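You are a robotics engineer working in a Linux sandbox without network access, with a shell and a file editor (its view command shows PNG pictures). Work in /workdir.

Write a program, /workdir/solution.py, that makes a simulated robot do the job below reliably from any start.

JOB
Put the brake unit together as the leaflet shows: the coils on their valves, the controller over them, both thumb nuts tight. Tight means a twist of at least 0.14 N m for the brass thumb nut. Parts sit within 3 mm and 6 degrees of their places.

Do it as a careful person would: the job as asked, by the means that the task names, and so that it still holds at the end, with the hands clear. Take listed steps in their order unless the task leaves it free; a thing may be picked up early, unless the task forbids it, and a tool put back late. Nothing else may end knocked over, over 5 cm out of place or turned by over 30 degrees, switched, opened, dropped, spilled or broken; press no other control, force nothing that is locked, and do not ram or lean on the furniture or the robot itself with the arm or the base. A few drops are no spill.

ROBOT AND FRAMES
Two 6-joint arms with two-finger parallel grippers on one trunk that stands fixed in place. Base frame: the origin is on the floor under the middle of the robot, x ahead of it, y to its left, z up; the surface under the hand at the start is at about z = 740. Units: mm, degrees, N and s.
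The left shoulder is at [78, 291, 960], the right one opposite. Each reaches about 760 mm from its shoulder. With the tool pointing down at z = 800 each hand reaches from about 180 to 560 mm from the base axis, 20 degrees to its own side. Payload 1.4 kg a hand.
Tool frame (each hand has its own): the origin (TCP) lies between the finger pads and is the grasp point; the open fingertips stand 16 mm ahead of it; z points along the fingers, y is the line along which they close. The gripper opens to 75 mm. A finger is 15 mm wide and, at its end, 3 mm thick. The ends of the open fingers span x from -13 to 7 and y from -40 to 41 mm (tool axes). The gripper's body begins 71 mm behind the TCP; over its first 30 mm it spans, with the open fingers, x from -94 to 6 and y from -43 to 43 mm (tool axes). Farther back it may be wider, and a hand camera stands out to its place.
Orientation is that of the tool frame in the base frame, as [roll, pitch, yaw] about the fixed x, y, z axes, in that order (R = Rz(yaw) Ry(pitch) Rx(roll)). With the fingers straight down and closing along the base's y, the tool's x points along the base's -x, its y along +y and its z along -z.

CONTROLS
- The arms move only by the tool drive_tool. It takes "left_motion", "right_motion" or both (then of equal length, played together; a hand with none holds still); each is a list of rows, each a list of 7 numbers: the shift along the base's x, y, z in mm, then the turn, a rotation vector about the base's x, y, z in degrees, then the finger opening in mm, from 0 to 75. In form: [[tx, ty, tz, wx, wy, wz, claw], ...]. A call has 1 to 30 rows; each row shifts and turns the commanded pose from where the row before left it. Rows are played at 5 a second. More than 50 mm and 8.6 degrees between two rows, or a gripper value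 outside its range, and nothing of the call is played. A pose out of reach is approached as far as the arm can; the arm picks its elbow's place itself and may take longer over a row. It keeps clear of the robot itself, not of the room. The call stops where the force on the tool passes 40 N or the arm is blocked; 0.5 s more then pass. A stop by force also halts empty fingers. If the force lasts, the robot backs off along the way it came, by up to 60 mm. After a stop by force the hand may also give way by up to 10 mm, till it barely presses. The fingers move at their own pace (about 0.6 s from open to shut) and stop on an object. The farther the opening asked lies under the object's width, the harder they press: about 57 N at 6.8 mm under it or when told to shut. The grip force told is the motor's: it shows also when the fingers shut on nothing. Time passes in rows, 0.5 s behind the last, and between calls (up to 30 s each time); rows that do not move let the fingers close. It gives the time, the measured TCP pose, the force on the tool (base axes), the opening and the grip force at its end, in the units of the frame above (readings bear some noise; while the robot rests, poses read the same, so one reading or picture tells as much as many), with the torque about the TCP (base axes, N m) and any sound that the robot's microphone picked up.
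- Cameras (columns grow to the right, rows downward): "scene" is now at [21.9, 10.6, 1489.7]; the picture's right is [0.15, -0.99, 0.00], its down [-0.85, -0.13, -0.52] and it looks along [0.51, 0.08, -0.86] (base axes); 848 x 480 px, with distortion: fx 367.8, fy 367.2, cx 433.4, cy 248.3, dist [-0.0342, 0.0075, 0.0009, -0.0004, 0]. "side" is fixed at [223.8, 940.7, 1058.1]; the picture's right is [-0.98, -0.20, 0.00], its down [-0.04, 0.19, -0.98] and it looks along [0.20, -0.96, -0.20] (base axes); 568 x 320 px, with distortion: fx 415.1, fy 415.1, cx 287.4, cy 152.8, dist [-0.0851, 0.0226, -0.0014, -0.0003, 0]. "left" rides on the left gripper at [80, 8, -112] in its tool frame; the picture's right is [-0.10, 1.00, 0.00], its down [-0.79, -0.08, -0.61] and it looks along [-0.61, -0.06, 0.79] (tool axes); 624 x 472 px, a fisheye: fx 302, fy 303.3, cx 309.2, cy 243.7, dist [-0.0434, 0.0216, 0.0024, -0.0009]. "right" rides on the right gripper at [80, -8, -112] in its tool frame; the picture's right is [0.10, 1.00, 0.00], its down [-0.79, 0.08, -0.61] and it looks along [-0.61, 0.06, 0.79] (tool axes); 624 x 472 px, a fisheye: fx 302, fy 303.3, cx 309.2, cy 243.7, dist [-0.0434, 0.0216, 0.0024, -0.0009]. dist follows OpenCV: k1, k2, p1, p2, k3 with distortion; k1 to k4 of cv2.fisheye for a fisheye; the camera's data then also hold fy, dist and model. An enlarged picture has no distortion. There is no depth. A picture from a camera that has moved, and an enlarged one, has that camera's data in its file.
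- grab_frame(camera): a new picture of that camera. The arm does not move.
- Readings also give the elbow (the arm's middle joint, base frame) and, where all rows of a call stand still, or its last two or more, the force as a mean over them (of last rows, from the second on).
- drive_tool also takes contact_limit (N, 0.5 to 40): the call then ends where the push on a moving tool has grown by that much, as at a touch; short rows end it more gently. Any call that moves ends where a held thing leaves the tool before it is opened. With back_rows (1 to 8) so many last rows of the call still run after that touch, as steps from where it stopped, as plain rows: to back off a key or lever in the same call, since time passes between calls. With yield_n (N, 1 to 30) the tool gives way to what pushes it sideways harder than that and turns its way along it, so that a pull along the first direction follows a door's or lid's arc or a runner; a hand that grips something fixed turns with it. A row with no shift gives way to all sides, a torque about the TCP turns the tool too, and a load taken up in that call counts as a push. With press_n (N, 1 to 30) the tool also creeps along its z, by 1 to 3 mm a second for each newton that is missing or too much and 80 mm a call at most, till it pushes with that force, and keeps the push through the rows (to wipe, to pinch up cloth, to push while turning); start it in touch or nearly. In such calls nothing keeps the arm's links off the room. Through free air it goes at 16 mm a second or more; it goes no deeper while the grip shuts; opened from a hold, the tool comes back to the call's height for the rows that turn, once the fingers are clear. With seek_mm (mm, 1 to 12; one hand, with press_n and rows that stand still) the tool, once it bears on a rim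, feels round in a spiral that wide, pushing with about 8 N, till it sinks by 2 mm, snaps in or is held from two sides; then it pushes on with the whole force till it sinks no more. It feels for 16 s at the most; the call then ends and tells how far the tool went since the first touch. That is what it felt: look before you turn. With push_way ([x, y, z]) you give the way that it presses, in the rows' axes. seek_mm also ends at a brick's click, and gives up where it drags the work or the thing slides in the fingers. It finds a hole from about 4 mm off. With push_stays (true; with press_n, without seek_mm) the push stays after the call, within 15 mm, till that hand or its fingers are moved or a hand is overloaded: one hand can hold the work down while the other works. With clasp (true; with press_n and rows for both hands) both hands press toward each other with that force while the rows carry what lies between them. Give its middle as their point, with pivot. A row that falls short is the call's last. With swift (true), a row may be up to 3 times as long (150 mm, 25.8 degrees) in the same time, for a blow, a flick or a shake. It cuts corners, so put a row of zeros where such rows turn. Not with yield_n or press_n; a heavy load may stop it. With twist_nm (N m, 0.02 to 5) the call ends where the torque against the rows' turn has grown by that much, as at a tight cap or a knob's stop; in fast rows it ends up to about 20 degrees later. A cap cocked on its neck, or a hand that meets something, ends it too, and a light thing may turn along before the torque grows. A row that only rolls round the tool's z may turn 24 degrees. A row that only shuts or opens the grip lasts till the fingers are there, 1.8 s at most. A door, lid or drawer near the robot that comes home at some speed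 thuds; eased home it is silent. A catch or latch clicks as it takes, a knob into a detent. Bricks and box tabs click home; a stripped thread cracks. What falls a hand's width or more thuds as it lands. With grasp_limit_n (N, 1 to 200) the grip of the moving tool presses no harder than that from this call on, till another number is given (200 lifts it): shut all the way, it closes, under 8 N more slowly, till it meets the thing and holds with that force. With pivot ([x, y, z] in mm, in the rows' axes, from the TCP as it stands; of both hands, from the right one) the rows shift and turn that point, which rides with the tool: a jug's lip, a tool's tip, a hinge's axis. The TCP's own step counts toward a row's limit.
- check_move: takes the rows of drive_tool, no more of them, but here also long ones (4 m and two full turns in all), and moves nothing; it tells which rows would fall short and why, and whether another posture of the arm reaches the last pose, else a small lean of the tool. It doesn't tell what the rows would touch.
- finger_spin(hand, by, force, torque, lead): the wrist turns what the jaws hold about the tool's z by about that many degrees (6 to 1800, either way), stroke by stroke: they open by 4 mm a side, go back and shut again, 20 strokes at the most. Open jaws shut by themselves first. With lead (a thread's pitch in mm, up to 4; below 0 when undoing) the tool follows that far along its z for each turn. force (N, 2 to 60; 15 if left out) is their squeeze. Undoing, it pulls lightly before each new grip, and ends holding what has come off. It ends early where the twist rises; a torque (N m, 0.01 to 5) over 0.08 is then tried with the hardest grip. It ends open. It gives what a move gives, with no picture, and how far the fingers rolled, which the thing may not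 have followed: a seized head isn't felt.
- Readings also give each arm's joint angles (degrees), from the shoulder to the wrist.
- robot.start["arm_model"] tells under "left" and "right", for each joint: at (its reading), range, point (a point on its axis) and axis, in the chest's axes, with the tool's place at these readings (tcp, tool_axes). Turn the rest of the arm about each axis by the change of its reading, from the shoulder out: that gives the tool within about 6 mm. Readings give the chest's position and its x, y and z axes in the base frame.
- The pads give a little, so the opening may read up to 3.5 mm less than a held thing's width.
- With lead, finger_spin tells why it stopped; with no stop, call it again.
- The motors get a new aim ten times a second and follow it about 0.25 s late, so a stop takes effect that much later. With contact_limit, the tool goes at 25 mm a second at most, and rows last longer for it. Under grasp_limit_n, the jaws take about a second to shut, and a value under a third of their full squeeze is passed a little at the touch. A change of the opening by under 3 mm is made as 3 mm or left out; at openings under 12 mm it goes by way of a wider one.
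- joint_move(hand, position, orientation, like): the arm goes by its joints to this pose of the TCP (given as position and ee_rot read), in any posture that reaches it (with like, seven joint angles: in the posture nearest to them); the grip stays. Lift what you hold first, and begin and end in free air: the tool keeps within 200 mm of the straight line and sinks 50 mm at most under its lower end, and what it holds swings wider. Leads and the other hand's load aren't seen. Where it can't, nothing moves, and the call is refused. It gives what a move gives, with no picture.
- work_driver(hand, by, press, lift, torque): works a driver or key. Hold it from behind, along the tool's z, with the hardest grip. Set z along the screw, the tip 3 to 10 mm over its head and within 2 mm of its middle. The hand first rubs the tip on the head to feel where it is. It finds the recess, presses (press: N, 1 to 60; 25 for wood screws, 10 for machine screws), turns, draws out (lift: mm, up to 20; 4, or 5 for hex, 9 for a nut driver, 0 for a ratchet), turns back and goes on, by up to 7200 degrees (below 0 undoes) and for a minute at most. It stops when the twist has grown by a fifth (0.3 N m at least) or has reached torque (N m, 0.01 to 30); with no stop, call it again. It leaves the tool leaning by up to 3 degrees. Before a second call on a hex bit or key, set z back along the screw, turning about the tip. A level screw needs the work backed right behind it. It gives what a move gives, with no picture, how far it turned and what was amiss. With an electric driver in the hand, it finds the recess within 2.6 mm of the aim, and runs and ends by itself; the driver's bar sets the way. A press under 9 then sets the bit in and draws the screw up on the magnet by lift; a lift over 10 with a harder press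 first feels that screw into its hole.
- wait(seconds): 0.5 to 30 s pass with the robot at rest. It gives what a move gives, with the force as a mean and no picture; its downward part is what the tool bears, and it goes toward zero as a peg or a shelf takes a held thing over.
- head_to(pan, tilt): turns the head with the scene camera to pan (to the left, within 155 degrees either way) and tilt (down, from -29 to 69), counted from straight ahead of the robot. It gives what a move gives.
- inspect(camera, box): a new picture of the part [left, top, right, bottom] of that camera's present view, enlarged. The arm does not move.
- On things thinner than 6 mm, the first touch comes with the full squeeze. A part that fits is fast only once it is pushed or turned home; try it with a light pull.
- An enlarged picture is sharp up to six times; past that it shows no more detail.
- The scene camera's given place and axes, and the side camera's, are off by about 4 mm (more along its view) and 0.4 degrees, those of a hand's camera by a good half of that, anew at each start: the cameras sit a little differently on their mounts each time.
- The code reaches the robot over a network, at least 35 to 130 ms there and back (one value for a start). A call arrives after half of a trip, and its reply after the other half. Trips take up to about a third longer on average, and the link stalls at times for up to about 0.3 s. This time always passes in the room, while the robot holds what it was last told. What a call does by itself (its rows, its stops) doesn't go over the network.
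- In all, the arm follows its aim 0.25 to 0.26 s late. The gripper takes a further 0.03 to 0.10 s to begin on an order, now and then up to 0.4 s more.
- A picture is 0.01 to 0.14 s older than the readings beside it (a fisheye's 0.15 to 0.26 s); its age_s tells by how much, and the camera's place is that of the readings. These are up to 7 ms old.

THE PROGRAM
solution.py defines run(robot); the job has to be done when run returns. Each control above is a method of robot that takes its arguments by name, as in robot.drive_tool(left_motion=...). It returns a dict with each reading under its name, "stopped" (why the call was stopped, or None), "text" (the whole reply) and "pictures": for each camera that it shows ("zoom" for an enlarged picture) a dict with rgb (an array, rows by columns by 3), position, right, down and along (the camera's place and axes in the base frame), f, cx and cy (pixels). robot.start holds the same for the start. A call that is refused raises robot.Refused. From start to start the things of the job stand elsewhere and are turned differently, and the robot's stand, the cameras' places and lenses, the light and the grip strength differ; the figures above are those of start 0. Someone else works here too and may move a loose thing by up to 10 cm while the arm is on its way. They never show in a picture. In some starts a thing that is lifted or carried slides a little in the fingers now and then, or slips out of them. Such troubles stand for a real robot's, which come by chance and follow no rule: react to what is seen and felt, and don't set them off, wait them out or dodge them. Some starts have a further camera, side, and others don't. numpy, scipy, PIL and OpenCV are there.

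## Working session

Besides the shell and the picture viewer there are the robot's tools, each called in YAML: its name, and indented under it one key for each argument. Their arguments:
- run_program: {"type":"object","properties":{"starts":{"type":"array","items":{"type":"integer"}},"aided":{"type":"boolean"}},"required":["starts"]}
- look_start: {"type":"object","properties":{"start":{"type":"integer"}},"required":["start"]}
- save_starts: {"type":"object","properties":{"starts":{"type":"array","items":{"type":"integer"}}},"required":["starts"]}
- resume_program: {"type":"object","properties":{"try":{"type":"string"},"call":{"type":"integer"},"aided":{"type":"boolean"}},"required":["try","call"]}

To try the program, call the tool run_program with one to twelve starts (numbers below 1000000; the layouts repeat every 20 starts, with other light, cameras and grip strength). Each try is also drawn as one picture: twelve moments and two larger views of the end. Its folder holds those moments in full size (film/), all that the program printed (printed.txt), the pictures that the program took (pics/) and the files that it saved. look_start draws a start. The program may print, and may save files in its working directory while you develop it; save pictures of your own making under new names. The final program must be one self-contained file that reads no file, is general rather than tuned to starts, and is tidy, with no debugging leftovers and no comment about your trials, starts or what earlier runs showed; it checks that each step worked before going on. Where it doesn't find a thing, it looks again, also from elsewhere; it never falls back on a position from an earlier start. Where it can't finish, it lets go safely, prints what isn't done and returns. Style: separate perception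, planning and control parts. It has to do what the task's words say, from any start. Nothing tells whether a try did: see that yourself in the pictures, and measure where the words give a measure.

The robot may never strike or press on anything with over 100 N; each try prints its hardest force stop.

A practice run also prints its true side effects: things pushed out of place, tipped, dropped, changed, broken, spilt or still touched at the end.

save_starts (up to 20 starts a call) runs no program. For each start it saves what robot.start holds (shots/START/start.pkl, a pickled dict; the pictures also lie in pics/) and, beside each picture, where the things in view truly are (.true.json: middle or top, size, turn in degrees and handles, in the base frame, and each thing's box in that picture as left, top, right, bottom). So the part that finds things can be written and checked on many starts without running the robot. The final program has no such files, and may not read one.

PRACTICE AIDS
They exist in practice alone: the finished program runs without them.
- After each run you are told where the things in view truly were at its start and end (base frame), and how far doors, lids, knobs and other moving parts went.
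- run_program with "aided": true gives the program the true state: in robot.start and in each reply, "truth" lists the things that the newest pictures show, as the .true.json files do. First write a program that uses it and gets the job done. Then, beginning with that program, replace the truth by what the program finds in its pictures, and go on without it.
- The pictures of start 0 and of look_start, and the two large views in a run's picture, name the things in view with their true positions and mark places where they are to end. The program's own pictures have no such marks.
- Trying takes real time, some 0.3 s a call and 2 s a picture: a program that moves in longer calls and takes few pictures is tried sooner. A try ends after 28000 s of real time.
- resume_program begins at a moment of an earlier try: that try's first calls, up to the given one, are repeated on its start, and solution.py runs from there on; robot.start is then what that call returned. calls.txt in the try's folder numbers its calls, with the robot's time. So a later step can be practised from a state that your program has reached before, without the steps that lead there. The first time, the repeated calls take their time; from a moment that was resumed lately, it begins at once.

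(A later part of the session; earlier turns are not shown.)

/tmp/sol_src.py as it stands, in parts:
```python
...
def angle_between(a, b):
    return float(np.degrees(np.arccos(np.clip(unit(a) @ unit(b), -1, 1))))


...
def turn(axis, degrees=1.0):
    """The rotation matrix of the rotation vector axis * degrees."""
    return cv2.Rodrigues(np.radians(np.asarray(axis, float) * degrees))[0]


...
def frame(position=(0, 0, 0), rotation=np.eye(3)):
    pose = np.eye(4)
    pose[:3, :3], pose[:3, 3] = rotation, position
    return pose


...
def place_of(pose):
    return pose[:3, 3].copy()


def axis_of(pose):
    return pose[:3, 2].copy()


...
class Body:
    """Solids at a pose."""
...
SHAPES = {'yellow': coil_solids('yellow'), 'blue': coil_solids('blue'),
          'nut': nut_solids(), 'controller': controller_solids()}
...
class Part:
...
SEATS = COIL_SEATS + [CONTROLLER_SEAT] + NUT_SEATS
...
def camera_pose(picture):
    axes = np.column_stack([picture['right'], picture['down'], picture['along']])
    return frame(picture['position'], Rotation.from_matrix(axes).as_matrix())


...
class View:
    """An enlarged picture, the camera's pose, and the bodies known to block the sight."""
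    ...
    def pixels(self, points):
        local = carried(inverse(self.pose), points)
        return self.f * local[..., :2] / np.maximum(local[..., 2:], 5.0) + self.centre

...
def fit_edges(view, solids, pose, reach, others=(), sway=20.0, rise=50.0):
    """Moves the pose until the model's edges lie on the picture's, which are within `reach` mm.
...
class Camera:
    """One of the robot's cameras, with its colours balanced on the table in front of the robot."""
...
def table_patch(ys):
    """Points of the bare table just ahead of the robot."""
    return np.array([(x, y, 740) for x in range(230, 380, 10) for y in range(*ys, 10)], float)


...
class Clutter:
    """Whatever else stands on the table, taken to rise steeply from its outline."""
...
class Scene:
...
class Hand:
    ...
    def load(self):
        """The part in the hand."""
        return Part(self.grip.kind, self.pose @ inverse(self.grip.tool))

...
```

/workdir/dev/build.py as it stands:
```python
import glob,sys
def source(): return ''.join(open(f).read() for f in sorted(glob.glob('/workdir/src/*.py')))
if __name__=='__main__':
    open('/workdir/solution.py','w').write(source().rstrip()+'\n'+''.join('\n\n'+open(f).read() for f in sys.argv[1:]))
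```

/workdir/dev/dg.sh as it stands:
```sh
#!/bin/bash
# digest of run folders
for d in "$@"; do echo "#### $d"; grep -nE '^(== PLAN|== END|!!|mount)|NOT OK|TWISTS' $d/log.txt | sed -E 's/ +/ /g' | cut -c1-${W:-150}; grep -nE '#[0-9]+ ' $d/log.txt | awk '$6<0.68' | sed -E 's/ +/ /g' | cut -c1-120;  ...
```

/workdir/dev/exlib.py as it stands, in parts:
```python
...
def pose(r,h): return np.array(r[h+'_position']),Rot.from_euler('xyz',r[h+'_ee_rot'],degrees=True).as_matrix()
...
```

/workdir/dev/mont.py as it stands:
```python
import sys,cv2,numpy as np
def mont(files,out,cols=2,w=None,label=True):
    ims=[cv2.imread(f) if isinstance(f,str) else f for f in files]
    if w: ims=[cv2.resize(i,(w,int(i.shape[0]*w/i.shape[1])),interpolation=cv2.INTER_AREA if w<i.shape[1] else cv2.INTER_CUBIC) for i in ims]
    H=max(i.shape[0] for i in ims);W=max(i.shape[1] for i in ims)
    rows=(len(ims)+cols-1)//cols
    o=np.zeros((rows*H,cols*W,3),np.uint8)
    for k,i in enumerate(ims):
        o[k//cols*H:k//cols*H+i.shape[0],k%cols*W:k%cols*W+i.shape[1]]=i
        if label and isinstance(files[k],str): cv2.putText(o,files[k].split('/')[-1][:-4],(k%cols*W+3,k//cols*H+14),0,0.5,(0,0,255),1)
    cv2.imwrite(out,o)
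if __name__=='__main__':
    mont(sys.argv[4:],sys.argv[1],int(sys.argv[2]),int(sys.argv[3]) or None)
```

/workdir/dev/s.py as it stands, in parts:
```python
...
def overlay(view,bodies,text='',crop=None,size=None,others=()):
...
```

```bash
cd /workdir; W=190 dev/dg.sh runs/021_start7[012] runs/021_start6[345] | grep -v 'TWISTS' | grep -vE 'PLAN.*SEAT'
```

```text
#### runs/021_start70
4:mount left [ 3.7 -0.7 -2.2]
8:mount right [-1. 1.4 1.9]
383:== PLAN 1s cost 5.6 nut left tilt 30 w 25 [532.1 66.9 835.4] 0 angle 100
686:== PLAN 2s cost 10.8 nut right tilt -24 w 25 [ 393.4 -257.7 753.6] 51 -> [ 315. -105. 750.] 6 RELAY
733: r travel<arrive c736 t1138 [396.9 -60.7 871.5] lag [0. 0. 0.] [0. 0. 0.] F [-1.2 -0.1 0.7] M [-2. 6. -5.] gap 0.0 0.1 heard: thud NOT OK stopped in row 6 (right hand): the held thing le
734:!! Trying again: the thumb nut slipped out of the fingers.
786:== PLAN 0s cost 4.1 nut right tilt 18 w 25 [474.3 -37.3 835.4] 0 angle 120
998:!! The brake unit is assembled, and both nuts are tight.
999:== END real 1723
329: #91 block r20 sup 0.31 col 0.4 doubt 0.73 d [-3.7 11.1 2.9] rot [ 0.2 -0.4 0.1] 38.4s
330: #92 block r20 sup 0.18 col -1.7 doubt 2.53 d [ -8.1 -13. 17.6] rot [ 9.6 -0. 17.2] 19.4s
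331: #93 block r20 sup 0.22 col -1.5 doubt 2.43 d [-47.6 -14.8 34.1] rot [ -3.9 1.9 -15.2] 17.1s
332: #94 block r20 sup 0.18 col -1.1 doubt 2.02 d [-50. -0.9 14.3] rot [ -2.2 4.9 -18.3] 18.4s
333: #95 block r20 sup 0.22 col -1.3 doubt 2.22 d [ -4.7 -16.4 -23. ] rot [-1.6 -0.6 -1.6] 20.9s
334: #96 block r20 sup 0.15 col -1.4 doubt 1.86 d [-22.8 -15.2 -8.5] rot [ 2. -1.1 -13.2] 20.9s
335: #97 block r20 sup 0.17 col -1.4 doubt 1.95 d [-12.4 -21.1 -17.9] rot [ 2.1 -4.1 9.7] 20.2s
336: #98 block r20 sup 0.23 col -1.2 doubt 2.34 d [-94.4 7.8 18.6] rot [-5. 2.2 1.8] 24.7s
#### runs/021_start71
4:mount left [-3.5 -1.9 4.9]
8:mount right [-3.4 -1.4 5.9]
253:== PLAN 7s cost 14.9 blue left tilt -48 w 22 [372.4 163.3 751.9] 90 -> [285. 105. 754.6] 18 RELAY
264: l correct<reach c287 t300 [372.7 170.5 757.9] lag [0. 0. 0.] [0. 0. 0.] F [-4.8 3.2 9.1] M [ 14. -14. 10.] gap 40.3 0.1 NOT OK stopped in row 2 (left hand): the force on the tool passed
267: l close<take c290 t304 [376. 172.5 755.6] lag [0. 0. 0.] [0. 0. 0.] F [-1.1 2.2 3.5] M [3. 0. 1.] gap 24.1 0.1 NOT OK stopped in row 1 (left hand): the force on the tool passed its limi
436:== PLAN 1s cost 4.7 nut left tilt 24 w 25 [527. 106.3 833.7] 0 angle 120
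707:== PLAN 2s cost 4.8 nut left tilt 24 w 25 [469.4 2.1 833.7] 0 angle 120
942:!! The brake unit is assembled, and both nuts are tight.
943:== END real 1400
383: #98 block r20 sup 0.34 col 0.4 doubt 0.78 d [-2.1 9.6 1.3] rot [ 0.2 -0.4 0.2] 45.4s
384: #99 block r20 sup 0.24 col -1.4 doubt 3.38 d [ 98. -6.6 -79. ] rot [ 1. 3. -17.6] 35.0s
385: #100 block r20 sup 0.15 col -1.4 doubt 3.52 d [-13.3 -25.3 -11. ] rot [ -2.2 0.1 -12.6] 29.1s
386: #101 block r20 sup 0.19 col -1.5 doubt 2.67 d [-37.3 -23.8 38.6] rot [-0.5 -2.8 -4.5] 25.6s
387: #102 block r20 sup 0.19 col -1.2 doubt 2.04 d [-29.3 -12.3 -1. ] rot [ -0.4 -5.6 -17.1] 29.7s
388: #103 block r20 sup 0.21 col -1.2 doubt 2.92 d [ 7. 3.1 -34.7] rot [1.9 0.7 7.3] 43.0s
389: #104 block r20 sup 0.15 col -1.4 doubt 2.18 d [-26.9 -31.7 21.1] rot [ -0.2 1.2 -12.8] 35.0s
390: #105 block r20 sup 0.17 col -1.4 doubt 2.69 d [ 24.6 -12.3 -17.6] rot [ 1.7 -3.6 4.9] 30.3s
#### runs/021_start72
4:mount left [-0.9 -2. 0.7]
8:mount right [ 2.5 -0.6 0.1]
363:== PLAN 1s cost 5.9 nut left tilt 30 w 25 [570.1 118. 827.9] 0 angle 100
646: l release<stroke c652 t1049 [577.2 115.8 846.8] lag [0. 0. 0.] [0. 0. 0.] F [-2.5 0.7 0.2] M [2. 3. 3.] gap 43.0 0.1 NOT OK time_s: 1049.0
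700:== PLAN 0s cost 6.4 nut left tilt 24 w 25 [512.1 14. 827.9] 0 angle 80
1000: l release<stroke c958 t1476 [518.5 10.6 844.8] lag [0. 0. 0.] [0. 0. 0.] F [ 1.2 -0.6 -0.5] M [1. 3. 5.] gap 43.0 0.0 NOT OK time_s: 1475.8
1014:!! The brake unit is assembled, and both nuts are tight.
1015:== END real 1821
312: #87 block r20 sup 0.38 col 0.4 doubt 0.75 d [ 0.5 8.9 -3.9] rot [0. 0.7 0. ] 33.5s
313: #88 block r20 sup 0.23 col -0.9 doubt 1.95 d [ -2.7 -9.5 -41.9] rot [ -8.5 1. -22.3] 25.3s
314: #89 block r20 sup 0.26 col -1.3 doubt 3.37 d [ 135.8 -0.5 -129.7] rot [ -2.5 3. -21.9] 17.1s
315: #90 block r20 sup 0.22 col -1.3 doubt 2.69 d [ 0.7 -5.8 -27.7] rot [ 0.4 -1.3 -4.3] 22.6s
316: #91 block r20 sup 0.16 col -1.4 doubt 1.92 d [-20.8 -16. -10.6] rot [ 1.3 -0.9 -16.8] 15.7s
#### runs/021_start63
4:mount left [-1.2 1.3 0.6]
8:mount right [-3.1 0.5 1.1]
310:== PLAN 5s cost 13.5 controller right tilt 36 w 24 [ 618.5 -293.2 776.3] 7 -> [ 315. -105. 768.7] 0 RELAY
424:== PLAN 0s cost 5.8 nut right tilt 30 w 25 [523.2 -33.4 829.7] 0 angle 100
712:== PLAN 1s cost 3.9 nut right tilt 6 w 25 [ 465.3 -137.4 829.7] 0 angle 120
980:!! The brake unit is assembled, and both nuts are tight.
981:== END real 1914
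342: #94 controller r28 sup 0.50 col 2.2 doubt 0.31 d [ 13.2 -18.6 -20.8] rot [-2.4 -3.4 -0.7] 3.8s
380: #106 block r20 sup 0.39 col 0.4 doubt 0.66 d [ -1.5 -11.5 -0.9] rot [-0.2 0.5 0. ] 16.8s
381: #107 block r20 sup 0.18 col -1.4 doubt 2.76 d [-21.5 -3.2 24.4] rot [-0.1 -2.6 15.3] 8.9s
382: #108 block r20 sup 0.23 col -1.1 doubt 2.93 d [ 18.7 1.4 -69.6] rot [ 5.8 8.7 14.4] 10.1s
383: #109 block r20 sup 0.14 col -1.4 doubt 2.50 d [ 1.6 21.6 -11.9] rot [-0.7 0.4 7.4] 9.7s
384: #110 block r20 sup 0.19 col -1.1 doubt 2.12 d [ -7.1 -13.4 -24.4] rot [-2.1 0.6 17.2] 9.0s
385: #111 block r20 sup 0.19 col -1.1 doubt 2.17 d [-30.5 5.6 -3.7] rot [ 0.1 -3.2 -17.1] 8.7s
386: #112 block r20 sup 0.14 col -1.1 doubt 1.90 d [-41.5 3.9 -3.2] rot [ 4. -5.1 17.6] 8.7s
#### runs/021_start64
4:mount left [-2. -0. 0.8]
8:mount right [-2.2 0.2 3.6]
63:!! Trying again: the right hand does not see what it came for.
105:== PLAN 8s cost 13.4 yellow right tilt -42 w 22 [372.3 141.3 751.3] 90 -> [ 285. -105. 753.2] 12 RELAY
297:== PLAN 24s cost 12.8 controller right tilt 12 w 24 [ 551.5 -207.2 779.3] 0 -> [ 315. -140. 772.1] 0 RELAY
418:== PLAN 1s cost 6.3 nut left tilt 36 w 25 [526.9 11.1 833.1] 0 angle 100
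702:== PLAN 1s cost 3.9 nut right tilt 6 w 25 [468.4 -92.6 833.1] 0 angle 120
957:!! The brake unit is assembled, and both nuts are tight.
958:== END real 1502
61: #16 yellow r6 sup 0.08 col -3.0 doubt 1.18 d [-3.4 12.1 14.1] rot [-6.3 4.4 -0.1] 2.2s
62: #17 yellow r16 sup 0.15 col -3.0 doubt 0.41 d [20.3 -1.8 11.2] rot [ 9.8 -0.5 0.1] 1.5s
367: #98 block r20 sup 0.35 col 0.4 doubt 0.73 d [ -3. -11.8 2.6] rot [ 0. 0.2 -0.3] 43.7s
368: #99 block r20 sup 0.27 col -1.4 doubt 3.19 d [ 57.9 6.2 -95.2] rot [ -3. 13.3 -21.3] 44.0s
369: #100 block r20 sup 0.22 col -0.8 doubt 1.78 d [-19.6 -2.5 -22.8] rot [ -7.9 2. -18.4] 37.1s
370: #101 block r20 sup 0.18 col -1.2 doubt 2.29 d [-59.4 1. 18.4] rot [ 0.3 -1.1 -14.9] 30.9s
371: #102 block r20 sup 0.15 col -1.4 doubt 1.69 d [-30.1 -16.3 -1.7] rot [ 1.3 -0.4 -13.5] 30.5s
372: #103 block r20 sup 0.13 col -1.5 doubt 2.40 d [-41.5 -24.7 8.2] rot [-0.6 2.9 -4.9] 24.8s
373: #104 block r20 sup 0.20 col -1.2 doubt 1.77 d [-108.9 5.6 36.4] rot [ 1.1 5.5 -13.8] 23.2s
#### runs/021_start65
4:mount left [-0.6 1.7 1.4]
8:mount right [-0.2 3.2 2.7]
187:!! Trying again: the right hand does not see what it came for.
375:== PLAN 1s cost 5.4 nut left tilt 24 w 25 [519.4 59.4 838.7] 0 angle 100
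659:== PLAN 2s cost 4.1 nut right tilt 12 w 25 [461.5 -44.6 838.8] 0 angle 120
913:!! The brake unit is assembled, and both nuts are tight.
914:== END real 1417
185: #51 blue r6 sup 0.15 col -2.7 doubt 0.34 d [ 5. -6.1 3.3] rot [-1.8 2.9 -0.1] 3.2s
186: #52 blue r16 sup 0.24 col -2.7 doubt 3.97 d [ 56.4 -24.6 -7. ] rot [-17.5 14.7 -3.9] 2.4s
320: #88 block r20 sup 0.31 col 0.4 doubt 0.68 d [-5.5 10. 6.4] rot [-0.2 0.2 -0. ] 44.3s
321: #89 block r20 sup 0.16 col -1.1 doubt 1.94 d [-42.5 -8.2 6.7] rot [ -1.8 3.2 -17. ] 25.8s
322: #90 block r20 sup 0.20 col -1.2 doubt 2.21 d [-61.8 -0.4 16. ] rot [ -0.4 -1. -16.1] 32.1s
323: #91 block r20 sup 0.15 col -1.5 doubt 1.90 d [-29. -17.2 -3.4] rot [ 4.2 -1.2 -13.5] 27.9s
324: #92 block r20 sup 0.13 col -1.5 doubt 2.45 d [-31.5 -27.3 -1.8] rot [0.6 3.6 1.4] 28.6s
325: #93 block r20 sup 0.29 col -1.4 doubt 2.22 d [ -4.4 -9.1 -19.6] rot [ -0.7 -1.9 -15.9] 48.0s
326: #94 block r20 sup 0.30 col -1.4 doubt 2.29 d [ 74.5 5.7 -48.3] rot [ 3.2 -3. -14.2] 48.6s
327: #95 block r20 sup 0.18 col -1.4 doubt 2.66 d [ 1.5 -32. -7.8] rot [ 0.9 2.1 17.1] 32.4s
```

```bash
cd /workdir; R=runs/021_start69; python3 dev/mont.py view/a.png 4 400 runs/021_start68/o091.jpg $R/o036.jpg $R/o037.jpg $R/o038.jpg $R/o078.jpg $R/o080.jpg $R/o082.jpg $R/o084.jpg $R/o086.jpg $R/o092.jpg $R/o118.jpg $R/o120.jpg; sed -n 102,160p $R/log.txt | cut -c1-190
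```

```text
== PLAN 0s cost 3.2 yellow right tilt 48 w 22 [456.  236.6 751.1] 1 -> [512.9  -6.1 797.9] 0 SEAT
    r travel<take c131 t170 [448.7 229.7 814. ] lag [-1.2  0.2  2.7] [ 0.4  0.3 -0. ] F [ 0.3 -0.1  1.7] M [ 0.  9. -1.] gap 40.1 0.1 
  #28 yellow r28 sup 0.83 col 2.7 doubt 0.14 d [-0.9 -3.6 10.9] rot [0.8 2.1 0. ] 0.9s
    r correct<reach c133 t172 [450.3 225.2 786.1] lag [-0.2 -0.4  1.5] [-0.4 -0.2 -0. ] F [0.  1.8 0.7] M [-3.  0. -3.] gap 40.1 0.1 
  #29 yellow r6 sup 0.94 col 2.5 doubt 0.08 d [ 0.8 -1.   0.8] rot [ 0.3 -0.  -0. ] 0.3s
    r correct<reach c135 t174 [450.7 224.1 770.1] lag [ 0.3 -1.1  0.6] [-0.2 -0.1  0.2] F [0.6 1.  0.6] M [-7. -3. -4.] gap 40.1 0.0 
  #30 yellow r6 sup 0.93 col 2.4 doubt 0.09 d [ 0.3  0.1 -0. ] rot [-0.2  0.2  0. ] 0.7s
    r close<take c137 t177 [450.6 225.5 770.7] lag [0.2 0.3 1.2] [ 0.3 -0.3 -0. ] F [ 3.5  5.4 -0.2] M [-8. -1.  1.] gap 21.8 17.2 
    r withdraw<take c138 t178 [450.  223.9 789. ] lag [-0.4 -1.3 -2.5] [-0.2  0.3 -0. ] F [ 5.2  6.4 -2.7] M [-10.   3.  -2.] gap 21.8 17.3 
    r withdraw<take c139 t180 [448.5 223.2 799.6] lag [-1.9 -2.  -3.9] [-0.4  0.3  0.1] F [ 4.7  4.8 -2.2] M [-4.  0.  1.] gap 21.8 18.3 
  #31 yellow r5 sup 0.89 col 2.4 doubt 0.13 d [ 0.1 -0.1 -0.2] rot [-0.9  1.   0.1] 0.7s
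     held at [ 0.1 -0.2 12.5] axis [-43.5  -0.2 -37.3]
    r travel<arrive c141 t184 [506.3 -16.1 885.6] lag [-1.8 -1.9  0.5] [-0.3  0.4 -0.3] F [-0.2 -0.2  1.1] M [-4.  4. -4.] gap 21.8 17.2 
  #32 yellow r5 sup 0.82 col 2.7 doubt 0.16 d [0.2 0.5 0.9] rot [-0.3  0.2  0. ] 0.7s
     held at [-1.  -0.1 12.4] axis [-43.7  -0.2 -37.1]
  #33 block r36 sup 0.78 col 1.0 doubt 0.17 d [-0.5 -1.3  6.3] rot [1.7 1.8 0.3] 4.6s
     OFFSET 3.8 73.6 [ 0.3  4.2 73.6] [-2.3 -1.1 -0.6]
    r correct<arrive c144 t187 [509.3 -17.6 851.7] lag [-1.5 -1.8 -0.5] [-0.3  0.1 -0.1] F [0.6 0.9 1.6] M [-2. -1. -1.] gap 21.8 16.6 
  #34 yellow r5 sup 0.91 col 2.6 doubt 0.13 d [-0.7 -0.3  0.1] rot [ 0.8 -0.5 -0. ] 0.8s
     held at [-0.7  0.4 11.8] axis [-43.1  -0.1 -37.8]
  #35 block r5 sup 0.79 col 1.1 doubt 0.11 d [ 1.2 -1.8  0.3] rot [ 0.1  0.1 -0.2] 1.9s
     OFFSET 2.4 39.8 [ 0.7  2.3 39.8] [ 0.8 -0.9  0.3]
    r correct<reach c147 t190 [511.8 -16.9 841.6] lag [-0.4  0.2  0.1] [ 0.  -0.   0.1] F [-4.6 -1.7  0. ] M [ 1. -1. -2.] gap 21.8 16.8 
    r correct<reach c148 t191 [510.4 -19.2 840. ] lag [-1.  -0.7 -1. ] [0.1 0.2 0.1] F [ 1.6  1.2 -1.1] M [ 3.  2. -4.] gap 21.8 18.2 
    r correct<reach c149 t192 [510.6 -18.7 840.6] lag [-1.  -0.4 -1.1] [0.4 0.3 0.2] F [-1.  -1.4 -1.6] M [ 1. -2.  2.] gap 21.8 17.4 
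  #36 yellow r5 sup 0.92 col 2.5 doubt 0.12 d [ 0.4  0.1 -0.1] rot [-0.  0.  0.] 0.7s
     held at [-0.8  0.1 12.1] axis [-43.1  -0.2 -37.8]
  #37 block r5 sup 0.76 col 1.1 doubt 0.11 d [ 0.9 -0.4  0.6] rot [ 0. -0.  0.] 1.7s
     OFFSET 1.0 27.9 [ 0.3  0.9 27.9] [0.2 0.2 0.2]
    r lower<slide_on c152 t195 [510.  -18.  828.1] lag [-1.2 -0.1  0.2] [ 0.2  0.2 -0. ] F [ 2.2  0.7 -0.2] M [-4.  7.  2.] gap 21.8 17.7 
  #38 yellow r5 sup 0.55 col 1.1 doubt 0.19 d [ 3.8 -3.4 -0.6] rot [-2.7 -0.9  0.1] 4.7s
  #39 yellow r15 sup 0.49 col 1.3 doubt 0.22 d [ 5.8 -7.5 -0.1] rot [10.5 -4.1  0.6] 4.8s
!! Trying again: the right hand does not see what it came for.
    r withdraw<let_go c154 t200 [509.4 -18.2 846.8] lag [-1.8 -0.3 -3.1] [0.  0.5 0. ] F [ 1.3  0.6 -2. ] M [1. 0. 2.] gap 21.8 17.0 
    r withdraw<let_go c155 t202 [510.  -18.6 883.1] lag [-1.2 -0.7 -2.8] [0.  0.5 0. ] F [ 2.4  1.  -1.6] M [3. 3. 1.] gap 21.8 17.0 
    r travel<set_down c156 t205 [335.9 -39.5 888.1] lag [-1.5 -0.  -1.3] [-0.3  0.1  0.2] F [-0.9 -0.8 -1.2] M [ 0. -1.  3.] gap 21.8 17.4 
  #40 yellow r5 sup 0.97 col 2.6 doubt 0.10 d [-1.1 -0.1  0.3] rot [ 0.3 -0.6  0. ] 0.7s
     held at [-0.3  0.6 11.2] axis [-42.7  -0.2 -38.3]
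    r correct<set_down c158 t208 [338.8 -41.4 780. ] lag [-1.4 -2.1 -0.4] [-0.3  0.2 -0.1] F [-1.  -0.2  1.3] M [ 0.  1. -4.] gap 21.8 17.3 
    r set_down<let_go c159 t209 [338.5 -41.1 775.2] lag [-1.7 -1.8 -1.2] [-0.4  0.3 -0.1] F [-1.3 -0.9  1.3] M [-5.  5. -2.] gap 21.8 17.3 
    r set_down<let_go c160 t210 [338.7 -41.2 771.2] lag [-1.5 -1.9 -1.2] [-0.3  0.2 -0.2] F [-0.4  0.   1.3] M [ 0.  0. -2.] gap 21.8 17.9 
    r set_down<let_go c161 t211 [338.5 -40.9 767.3] lag [-1.7 -1.6 -1.1] [-0.4  0.3 -0.1] F [-1.4  0.4  0.7] M [ 0.  2. -1.] gap 21.8 17.7 
    r set_down<let_go c162 t212 [338.4 -41.5 762.8] lag [-1.8 -2.2 -1.6] [-0.4  0.3 -0.1] F [-0.4 -0.6  0.2] M [-9.  6. -6.] gap 21.8 17.0 
    r set_down<let_go c163 t213 [338.2 -40.9 759.4] lag [-2.  -1.6 -1. ] [-0.4  0.3 -0.1] F [-1.   0.5  1.3] M [-5. -2. -1.] gap 21.8 17.8 
    r set_down<let_go c164 t214 [340.1 -39.  757.7] lag [-0.1  0.3  1.3] [ 0.2 -0.2 -0.1] F [-1.3 -1.5  3.3] M [-3. -2.  3.] gap 21.8 17.7 
    r set_down<let_go c165 t215 [343.  -36.2 756.8] lag [2.8 3.1 4.4] [ 1.  -1.  -0.2] F [-0.3 -1.   4.8] M [-2.  0.  0.] gap 21.8 17.9 
    r set_down<let_go c166 t216 [341.4 -38.2 758.2] lag [1.2 1.1 0.8] [ 0.6 -0.6 -0.2] F [ 0.8  1.3 -1.2] M [ 4. -4. -1.] gap 21.8 17.8 
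    r release<set_down c167 t218 [340.8 -38.6 757.5] lag [0.6 0.7 0.1] [ 0.3 -0.4 -0.1] F [ 1.2  0.9 -1.9] M [ 6. -2. -2.] gap 39.8 0.1 
    r withdraw<set_down c168 t219 [339.6 -39.8 777.6] lag [-0.6 -0.5 -1.8] [ 0.  -0.1 -0.1] F [ 0.3  1.  -2. ] M [ 4. -5. -3.] gap 39.8 0.0 
    r withdraw<set_down c169 t221 [339.5 -39.3 885.8] lag [-0.7  0.  -1.6] [ 0.  -0.1  0.1] F [ 0.1 -0.9 -1. ] M [-2.  1.  6.] gap 39.8 0.0 
    r travel<step c170 t226 [ 248.6 -400.9  979.3] lag [-1.4 -0.9 -0.7] [-0.1  0.2 -0.1] F [-1.7  0.6 -1. ] M [-2. -4. -1.] gap 39.8 0.0 
== SURVEY 4 c185 57s (real 384) filled [0, 1] lacking [0, 0, 0, 0] block [492.8 -36.  786.9] c[ 591 -209  772]/1 n[ 399 -355  740]/1 n[ 316 -189  740]/1 y[346 -31 744]/0 b[373  52 744]/91 b[
== PLAN 1s cost 0.3 yellow right tilt 24 w 22 [346.9 -31.3 744. ] 0 -> [512.9  -6.1 797.9] 0 SEAT
    r travel<take c186 t249 [341.3 -38.  807.5] lag [-1.6 -2.6 -0.6] [-0.2  0.2  0.1] F [-1.8 -2.3  0.2] M [-4.  2.  1.] gap 39.8 0.1 
  #41 yellow r28 sup 0.12 col -3.0 doubt 36.44 d [41.6  4.9 34.6] rot [ 8.9 40.4  2.8] 1.6s
  #42 yellow r38 sup 0.59 col -3.0 doubt 1.25 d [ 17.2 -25.4  41.3] rot [17.2 46.6 -4.3] 1.7s
!! Trying again: the yellow coil has been moved.
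    r release<let_go c188 t252 [341.4 -37.9 807.6] lag [-1.5 -2.5 -0.5] [-0.2  0.2  0.1] F [-1.3 -1.7  0.4] M [-1.  2.  2.] gap 39.8 0.1 
    r withdraw<let_go c189 t253 [341.7 -36.1 827.8] lag [-1.2 -0.7 -2.3] [0.1 0.1 0.1] F [-0.1  0.4 -2.3] M [ 3. -1.  2.] gap 39.8 0.1 
```

View /workdir/view/a.png

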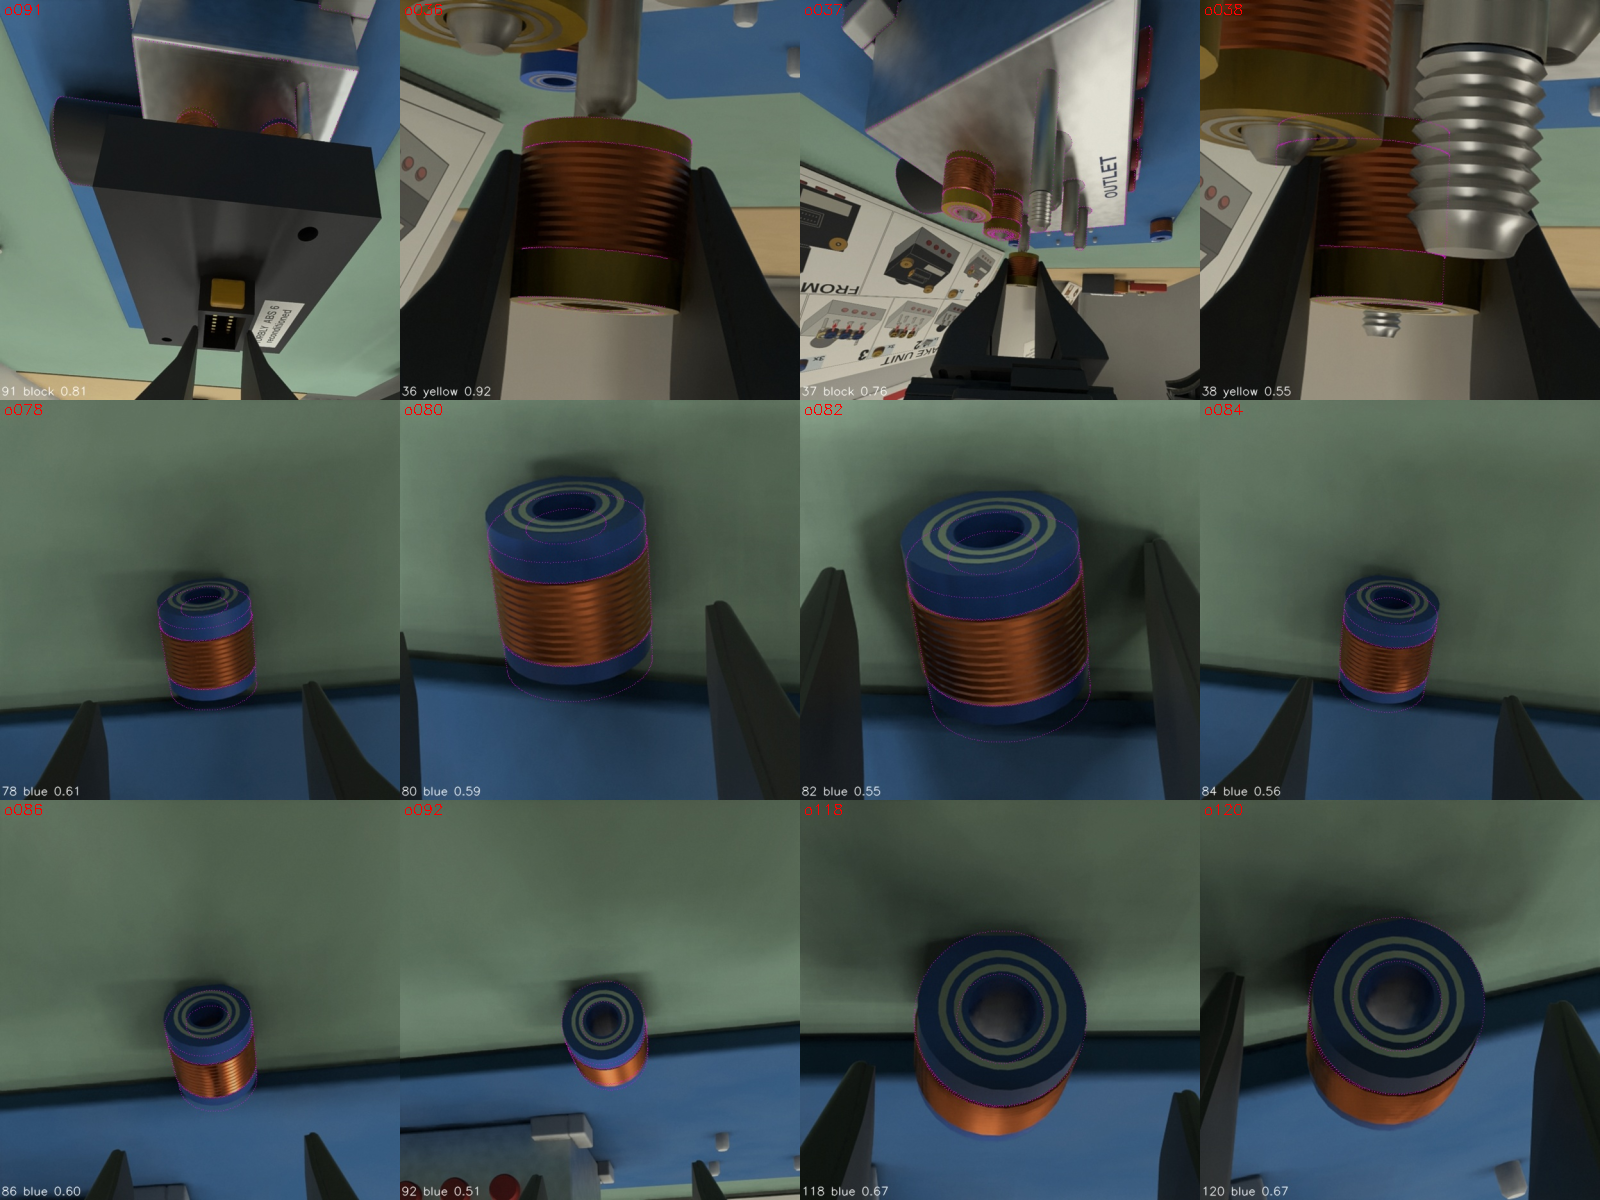

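```bash
cd /workdir; R=runs/021_start69; ls $R | grep -v '^o[0-9]' | tr '\n' ' '; ls $R/pics | head -40 | tr '\n' ' '; ls $R/pics | wc -l; head -40 $R/calls.txt | cut -c1-150; cat dev/fake.py dev/t_survey.py dev/s.py; du -sh runs; df -h /workdir | tail -1
```

```text
calls.txt film film.png log.txt pics printed.txt scene01.pkl scene02.pkl scene03.pkl scene04.pkl scene05.pkl scene06.pkl scene07.pkl scene08.pkl scene09.pkl scene10.pkl scene11.pkl scene12.pkl scene13.pkl scene14.pkl scene15.pkl scene16.pkl scene17.pkl scene18.pkl scene19.pkl scene20.pkl scene21.pkl scene22.pkl scene23.pkl scene24.pkl scene25.pkl scene26.pkl scene27.pkl scene28.pkl solution.py v038.pkl v039.pkl v041.pkl v042.pkl v078.pkl v079.pkl v080.pkl v081.pkl v082.pkl v083.pkl v084.pkl v085.pkl v086.pkl v087.pkl v088.pkl v089.pkl v090.pkl v091.pkl v092.pkl v093.pkl v094.pkl v095.pkl v096.pkl v097.pkl v098.pkl v099.pkl v100.pkl v101.pkl v103.pkl v104.pkl v105.pkl v106.pkl v107.pkl v108.pkl v109.pkl v110.pkl v111.pkl v112.pkl v113.pkl v114.pkl v115.pkl v116.pkl v118.pkl v119.pkl v120.pkl v121.pkl v122.pkl v123.pkl v124.pkl v125.pkl v134.pkl v135.pkl v156.pkl v157.pkl v158.pkl v159.pkl v160.pkl v161.pkl v162.pkl 000_left.json 000_left.png 000_right.json 000_right.png 000_scene.json 000_scene.png 000_side.json 000_side.png 002_left.json 002_left.png 004_zoom.json 004_zoom.png 007_zoom.json 007_zoom.png 009_right.json 009_right.png 012_zoom.json 012_zoom.png 014_zoom.json 014_zoom.png 016_scene.json 016_scene.png 017_zoom.json 017_zoom.png 018_zoom.json 018_zoom.png 019_zoom.json 019_zoom.png 020_zoom.json 020_zoom.png 021_zoom.json 021_zoom.png 022_zoom.json 022_zoom.png 024_zoom.json 024_zoom.png 025_zoom.json 025_zoom.png 026_zoom.json 026_zoom.png 1194
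1 1.2 s drive_tool
2 1.3 s grab_frame
3 3.1 s drive_tool
4 3.2 s inspect
5 5.0 s drive_tool
6 5.1 s inspect
7 8.8 s drive_tool
8 8.9 s grab_frame
9 10.8 s drive_tool
10 10.8 s inspect
11 12.7 s drive_tool
12 12.8 s inspect
13 14.0 s head_to
14 14.1 s grab_frame
15 14.2 s inspect
16 14.6 s inspect
17 15.7 s inspect
18 16.3 s inspect
19 16.5 s inspect
20 25.4 s inspect
21 26.7 s inspect
22 27.0 s inspect
23 27.3 s inspect
24 27.6 s inspect
25 28.5 s inspect
26 29.7 s inspect
27 30.8 s inspect
28 31.7 s inspect
29 32.6 s inspect
30 33.9 s inspect
31 34.8 s inspect
32 35.6 s inspect
33 40.0 s drive_tool
34 40.1 s inspect
35 41.4 s drive_tool
36 42.8 s drive_tool
37 42.9 s inspect
38 44.6 s drive_tool
39 44.7 s inspect
40 47.9 s drive_tool
from s import *
from sol_src import camera_pose
class Fake:
        s.d=d=pickle.load(open(path,'rb'));s.n=0
        for p in d['tiles']+[d['plain']]: p['rgb']=cv2.imdecode(p['rgb'],1)
        s.truth=list({(t['name'],tuple(t['centre'])):t for t in d['truth']}.values())
    def head_to(s,**k): pass
    def grab_frame(s,camera): return dict(pictures={camera:s.d['plain']})
    def inspect(s,camera,box):
        s.n+=1;p=s.d['plain'];T=camera_pose(p);l,t,r,b=box
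        K=np.array([[p['f'],0,p['cx']],[0,p['fy'],p['cy']],[0,0,1]])
        u=cv2.undistortPoints(np.float64([[[(l+r)/2,(t+b)/2]],[[l,(t+b)/2]],[[r,(t+b)/2]],[[(l+r)/2,t]],[[(l+r)/2,b]]]),K,np.array(p['dist']))[:,0]
        ray=unit(np.c_[u,np.ones(5)]);z=ray[0];x=unit(np.cross(Y,z));R=np.column_stack([x,np.cross(z,x),z]);q=ray@R
        f=min(424/np.abs(q[1:3,0]/q[1:3,2]).max(),241/np.abs(q[3:,1]/q[3:,2]).max());R=T[:3,:3]@R
        g=np.stack(np.meshgrid(np.arange(848)-423.5,np.arange(482)-240.5),-1)/f;rays=np.dstack([g,np.ones((482,848))])@R.T
        px=lens_pixels(p,rays.reshape(-1,3)@T[:3,:3]).reshape(482,848,2);im=sampled(p['rgb'],px)
        Ki=np.linalg.inv([[f,0,423.5],[0,f,240.5],[0,0,1]])
        for tl in s.d['tiles']:
            H=np.array([[tl['f'],0,tl['cx']],[0,tl['f'],tl['cy']],[0,0,1]])@camera_pose(tl)[:3,:3].T@R@Ki
            m=cv2.warpPerspective(np.pad(np.ones((tl['rgb'].shape[0]-12,tl['rgb'].shape[1]-12),np.uint8),6),H,(848,482),flags=cv2.WARP_INVERSE_MAP|cv2.INTER_NEAREST)>0
            if m.any():
                src=tl['rgb'] if tl['f']<1.3*f else cv2.GaussianBlur(tl['rgb'],(0,0),0.4*tl['f']/f)
                im[m]=cv2.warpPerspective(src,H,(848,482),flags=cv2.WARP_INVERSE_MAP|cv2.INTER_CUBIC)[m]
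        return dict(pictures=dict(zoom=dict(rgb=im,f=f,cx=423.5,cy=240.5,position=p['position'],right=R[:,0],down=R[:,1],along=R[:,2])))
def kind(n): return 'yellow' if 'yellow' in n else 'blue' if 'blue valve' in n else 'nut' if 'nut' in n else 'controller' if 'contr' in n else 'block' if 'block' in n else 'other'
from fake import *
rec=sol_src.recognise;ims=[];cl=[];scenes={}
def recognise(view,kinds,point,*a):
    t=time.time();p=rec(view,kinds,point,*a);b=p.body if p else Body(SHAPES['nut'],frame(point))
    f=fit_edges(view,b.solids,b.pose,1,a[1],rise=1) if p else Fit(None)
    ims.append(overlay(view,[b],'%d %s %.1fs\ns%.2f c%.1f t%d'%(S,p and p.kind,time.time()-t,f.support,f.colour,angle_between(axis_of(b.pose),Z)),90 if 'controller' in kinds else 24,130));return p
sol_src.recognise=recognise
for path in sorted(glob.glob('runs/017_start*/data.pkl')):
    S=int(path.split('start')[1][:2])
    if len(sys.argv)>1 and str(S) not in sys.argv: continue
    r=Fake(path);t0=time.time();sc=Scout(r);scene=sc.survey(0,[]);scenes[S]=scene
    tb=[t for t in r.truth if kind(t['name'])=='block']
    print(S,'%.0fs'%(time.time()-t0),r.n,'pics; block',place_of(scene.block)-(np.array(tb[0]['centre'])+[-28,0,3] if tb else 0),'%.1f'%heading(scene.block[:,0]),'filled',len(scene.filled),'lacking',[scene.lacking(k) for k in SHAPES])
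    for p in scene.loose:
        c=carried(p.pose,[0,0,-7.5*(p.kind=='controller')]);t=min((t for t in r.truth if kind(t['name'])==p.kind),key=lambda t:np.linalg.norm(c-t['centre']));e=c-t['centre'];tl=angle_between(axis_of(p.pose),Z)
        if np.linalg.norm(e)>9 or abs(tl-t['tilt'])>6 or (p.kind=='controller' and abs(wrapped(heading(p.pose[:,0])-90-t['yaw']))>2): print('    ',p.kind,t['centre'],e,'tilt %.0f/%d'%(tl,t['tilt']),'%.0f/%d'%(heading(p.pose[:,0])-90,t['yaw']))
    cl.append(cv2.cvtColor(np.uint8(np.clip(scene.clutter.depth[::-1,::-1]*2+(scene.clutter.depth[::-1,::-1]>0)*100,0,255)),cv2.COLOR_GRAY2BGR))
mont(ims,'view/a.png',13);mont(cl,'view/b.png',4);pickle.dump(scenes,open('dev/scenes.pkl','wb'))
import sys,time,pickle,glob,json; sys.path.insert(0,'/workdir/dev')
import build
open('/tmp/sol_src.py','w').write(build.source()); sys.path.insert(0,'/tmp')
from sol_src import *
import sol_src
from mont import mont
np.set_printoptions(precision=2,suppress=True,linewidth=200)
def overlay(view,bodies,text='',crop=None,size=None,others=()):
    im=np.clip(view.rgb,0,255).astype(np.uint8)[:,:,::-1].copy()
    im[view.blocked>0]=(im[view.blocked>0]*0.6+np.array([0,40,0])).astype(np.uint8)
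    k=1
    if crop is not None:
        c=view.pixels(place_of(bodies[0].pose));r=crop*view.scale(place_of(bodies[0].pose));k=size/(2*r);o=c-r
        im=cv2.warpAffine(im,np.array([[k,0,-o[0]*k],[0,k,-o[1]*k]]),(size,size),flags=cv2.INTER_LINEAR if k>1 else cv2.INTER_AREA)
    else: o=np.zeros(2)
    for b in bodies:
        _,px,_=visible_edges(view,b,4/k/view.scale(place_of(b.pose)),others)
        for p in (px-o)*k:
            x,y=int(round(p[0])),int(round(p[1]))
            if 0<=x<im.shape[1] and 0<=y<im.shape[0]: im[y,x]=(255,0,255) if b is bodies[0] else (255,255,0)
    for i,t in enumerate(text.split('\n')): cv2.putText(im,t,(2,11+12*i),0,0.36,(255,255,255),1,cv2.LINE_AA)
    return im
def solids_of(n): return BLOCK if n=='block' else SHAPES[n]
def loadv(p):
    d=pickle.load(open(p,'rb'))
    v=View(dict(rgb=cv2.imdecode(d['rgb'],1),f=d['f'],cx=d['centre'][0],cy=d['centre'][1]),d['pose'],[1,1,1],[Body(finger_solids(g),P) for g,P in d['blockers']])
    d['others']=[Body(solids_of(n),P) for n,P in d['others'] if n not in('?','lid')]
    return v,d
4.0G	runs
/dev/vda        252G  5.5G   76G   7% /
```

```bash
cd /workdir; cat > dev/rp.py <<'EOF'
# helpers to replay the pictures of a run folder
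from s import *
import os,re
def pic(path):
    j=json.load(open(path[:-4]+'.json'));j['rgb']=cv2.imread(path)[:,:,::-1];return j
def scene_of(run,n):
    d=pickle.load(open('%s/scene%02d.pkl'%(run,n),'rb'));c=Clutter.__new__(Clutter);c.__dict__.update(d['clutter'])
    return Scene(d['block'],[SEATS[i] for i in d['filled']],[Part(k,p) for k,p in d['loose']],c)
def first_survey(run):
    fs=sorted(glob.glob(run+'/pics/*.png'),key=lambda f:int(os.path.basename(f).split('_')[0]))
    i=[k for k,f in enumerate(fs) if f.endswith('_scene.png')][1];plain=pic(fs[i])
    class R:
        def grab_frame(s,camera): return dict(pictures={camera:plain})
    cam=Camera(R(),'scene',table_patch((-300,300)));views=[]
    for f in fs[i+1:]:
        p=pic(f)
        if p['position'][2]<1300: break
        views.append(View(p,camera_pose(p),cam.gains))
    return views
def closest(views,point):
    return min((v for v in views if v.f>1500),key=lambda v:np.linalg.norm(v.pixels(point)-v.centre))
EOF
cat > dev/t_flip.py <<'EOF'
from rp import *
ims=[]
for run in sys.argv[1:]:
    sc=scene_of(run,1);views=first_survey(run)
    for p in sc.loose:
        t=angle_between(axis_of(p.pose),Z)
        if p.kind!='controller' and t>15:
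            v=closest(views,place_of(p.pose))
            for P in (p.pose,p.pose@frame((0,0,-3 if p.kind!='nut' else 4),turn(X,180))):
                for span in (2,1.2): f=fit_edges(v,SHAPES[p.kind],P,span,sc.ground,rise=2);P=f.pose
                ims.append(overlay(v,[Body(SHAPES[p.kind],P)],'%s\ns%.2f c%.2f sc%.0f t%d'%(run[-2:],f.support,f.colour,f.score,angle_between(axis_of(P),Z)),22,200))
mont(ims,'view/a.png',8)
EOF
python3 dev/t_flip.py runs/018_start60 runs/019_* runs/021_*
```

```text
(no output)
```

View /workdir/view/a.png

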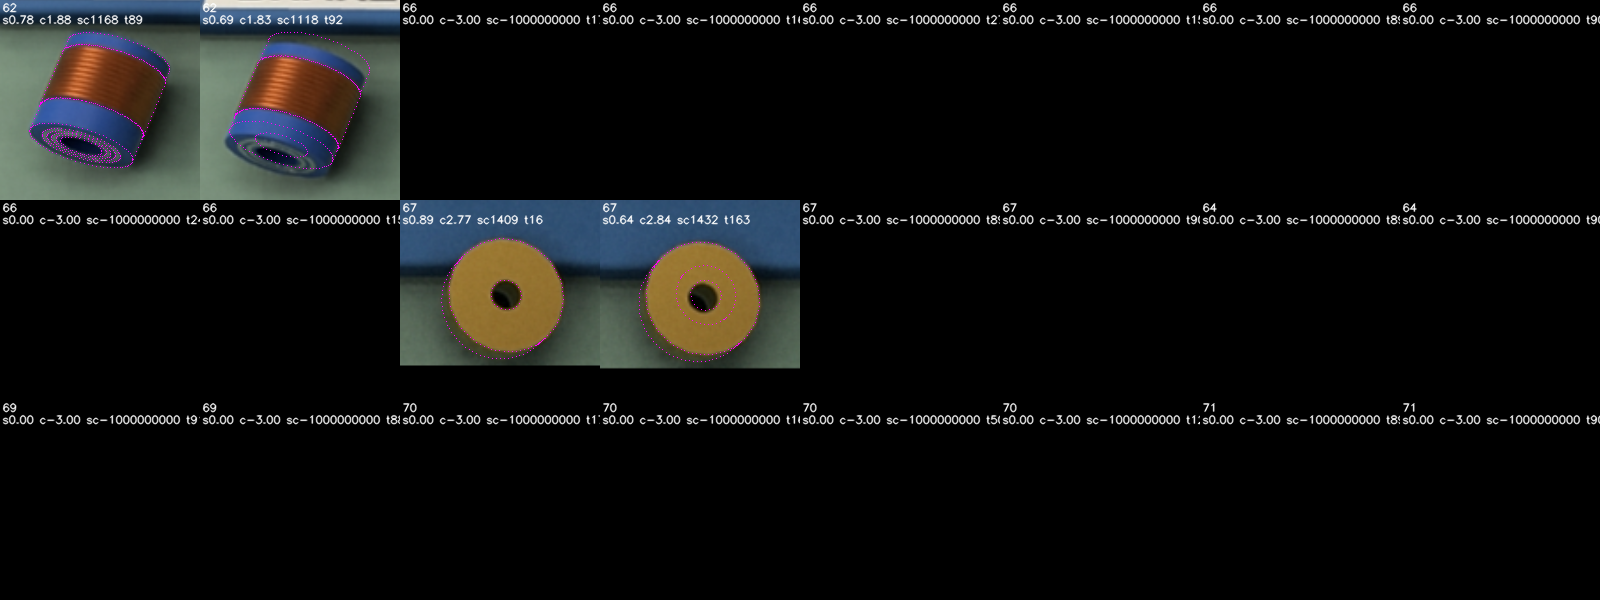

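```bash
cd /workdir; ls runs/021_start69/pics/*.png | sed 's/.*\///' | sort -n | head -50 | tr '\n' ' '; cat runs/021_start69/pics/024_zoom.json; python3 - <<'EOF'
import re
s=open('/workdir/dev/rp.py').read()
s=s.replace("        p=pic(f)\n        if p['position'][2]<1300: break\n","        if 'zoom' not in f: continue\n        p=pic(f)\n        if p['position'][2]<1300: break\n")
s=s.replace("if v.f>1500","if v.f>1000")
open('/workdir/dev/rp.py','w').write(s)
EOF
python3 dev/t_flip.py runs/018_start60 runs/019_* runs/021_*
```

```text
000_left.png 000_right.png 000_scene.png 000_side.png 002_left.png 004_zoom.png 007_zoom.png 009_right.png 012_zoom.png 014_zoom.png 016_scene.png 017_zoom.png 018_zoom.png 019_zoom.png 020_zoom.png 021_zoom.png 022_zoom.png 024_zoom.png 025_zoom.png 026_zoom.png 027_zoom.png 028_zoom.png 029_zoom.png 030_zoom.png 032_zoom.png 033_zoom.png 034_zoom.png 035_zoom.png 036_zoom.png 039_zoom.png 042_zoom.png 044_zoom.png 049_zoom.png 052_zoom.png 053_zoom.png 055_zoom.png 056_zoom.png 059_zoom.png 060_zoom.png 066_zoom.png 067_zoom.png 069_zoom.png 077_zoom.png 078_zoom.png 079_zoom.png 080_zoom.png 081_zoom.png 083_zoom.png 084_zoom.png 085_zoom.png {"position": [23.5, -0.1, 1490.8], "right": [-0.0015, -1.0, 0.0], "down": [-0.8484, 0.0013, -0.5294], "along": [0.5294, -0.0008, -0.8484], "f": 980.5, "cx": 56.0, "cy": 89.8, "age_s": 0.041}
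```

View /workdir/view/a.png

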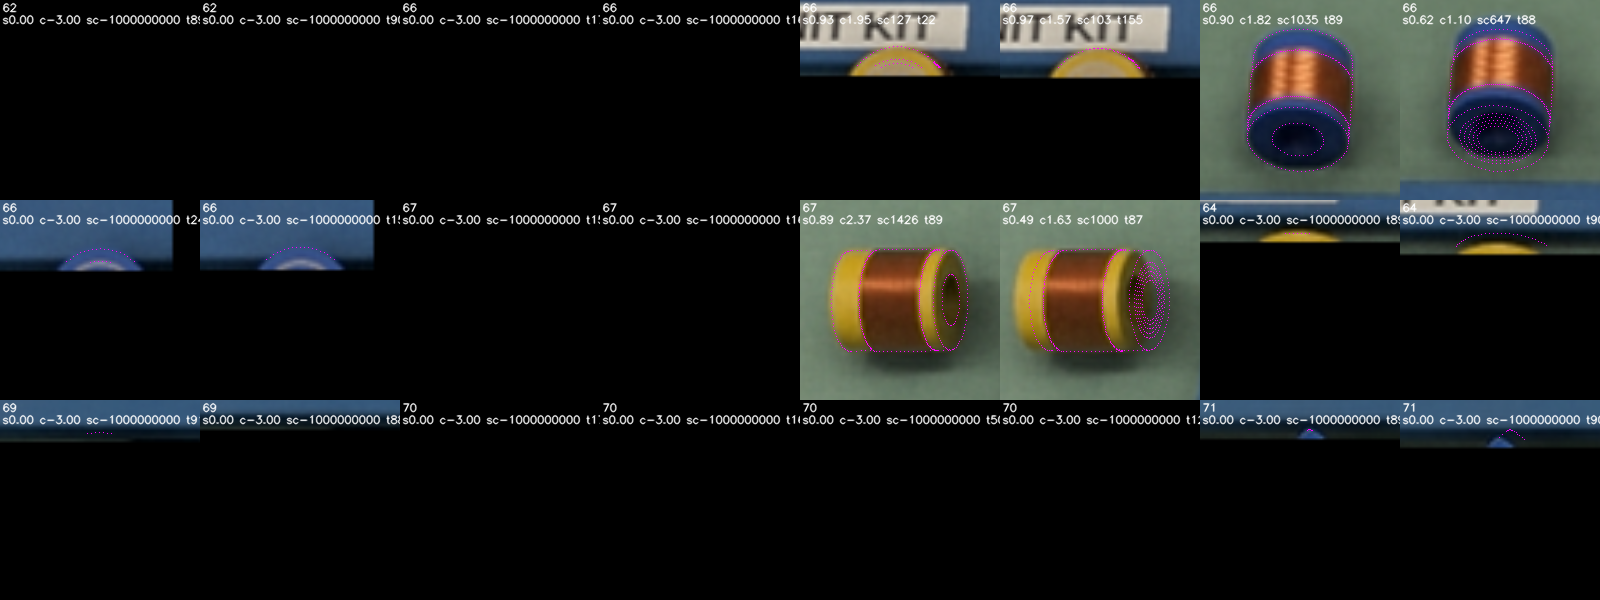

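```bash
cd /workdir; sed -i 's/v.pixels(point)-v.centre/v.pixels(point)-[v.width\/2,v.height\/2]/; s/if v.f>1000/if v.f>1500/' dev/rp.py; python3 dev/t_flip.py runs/018_start60 runs/019_* runs/021_*
```

```text
(no output)
```

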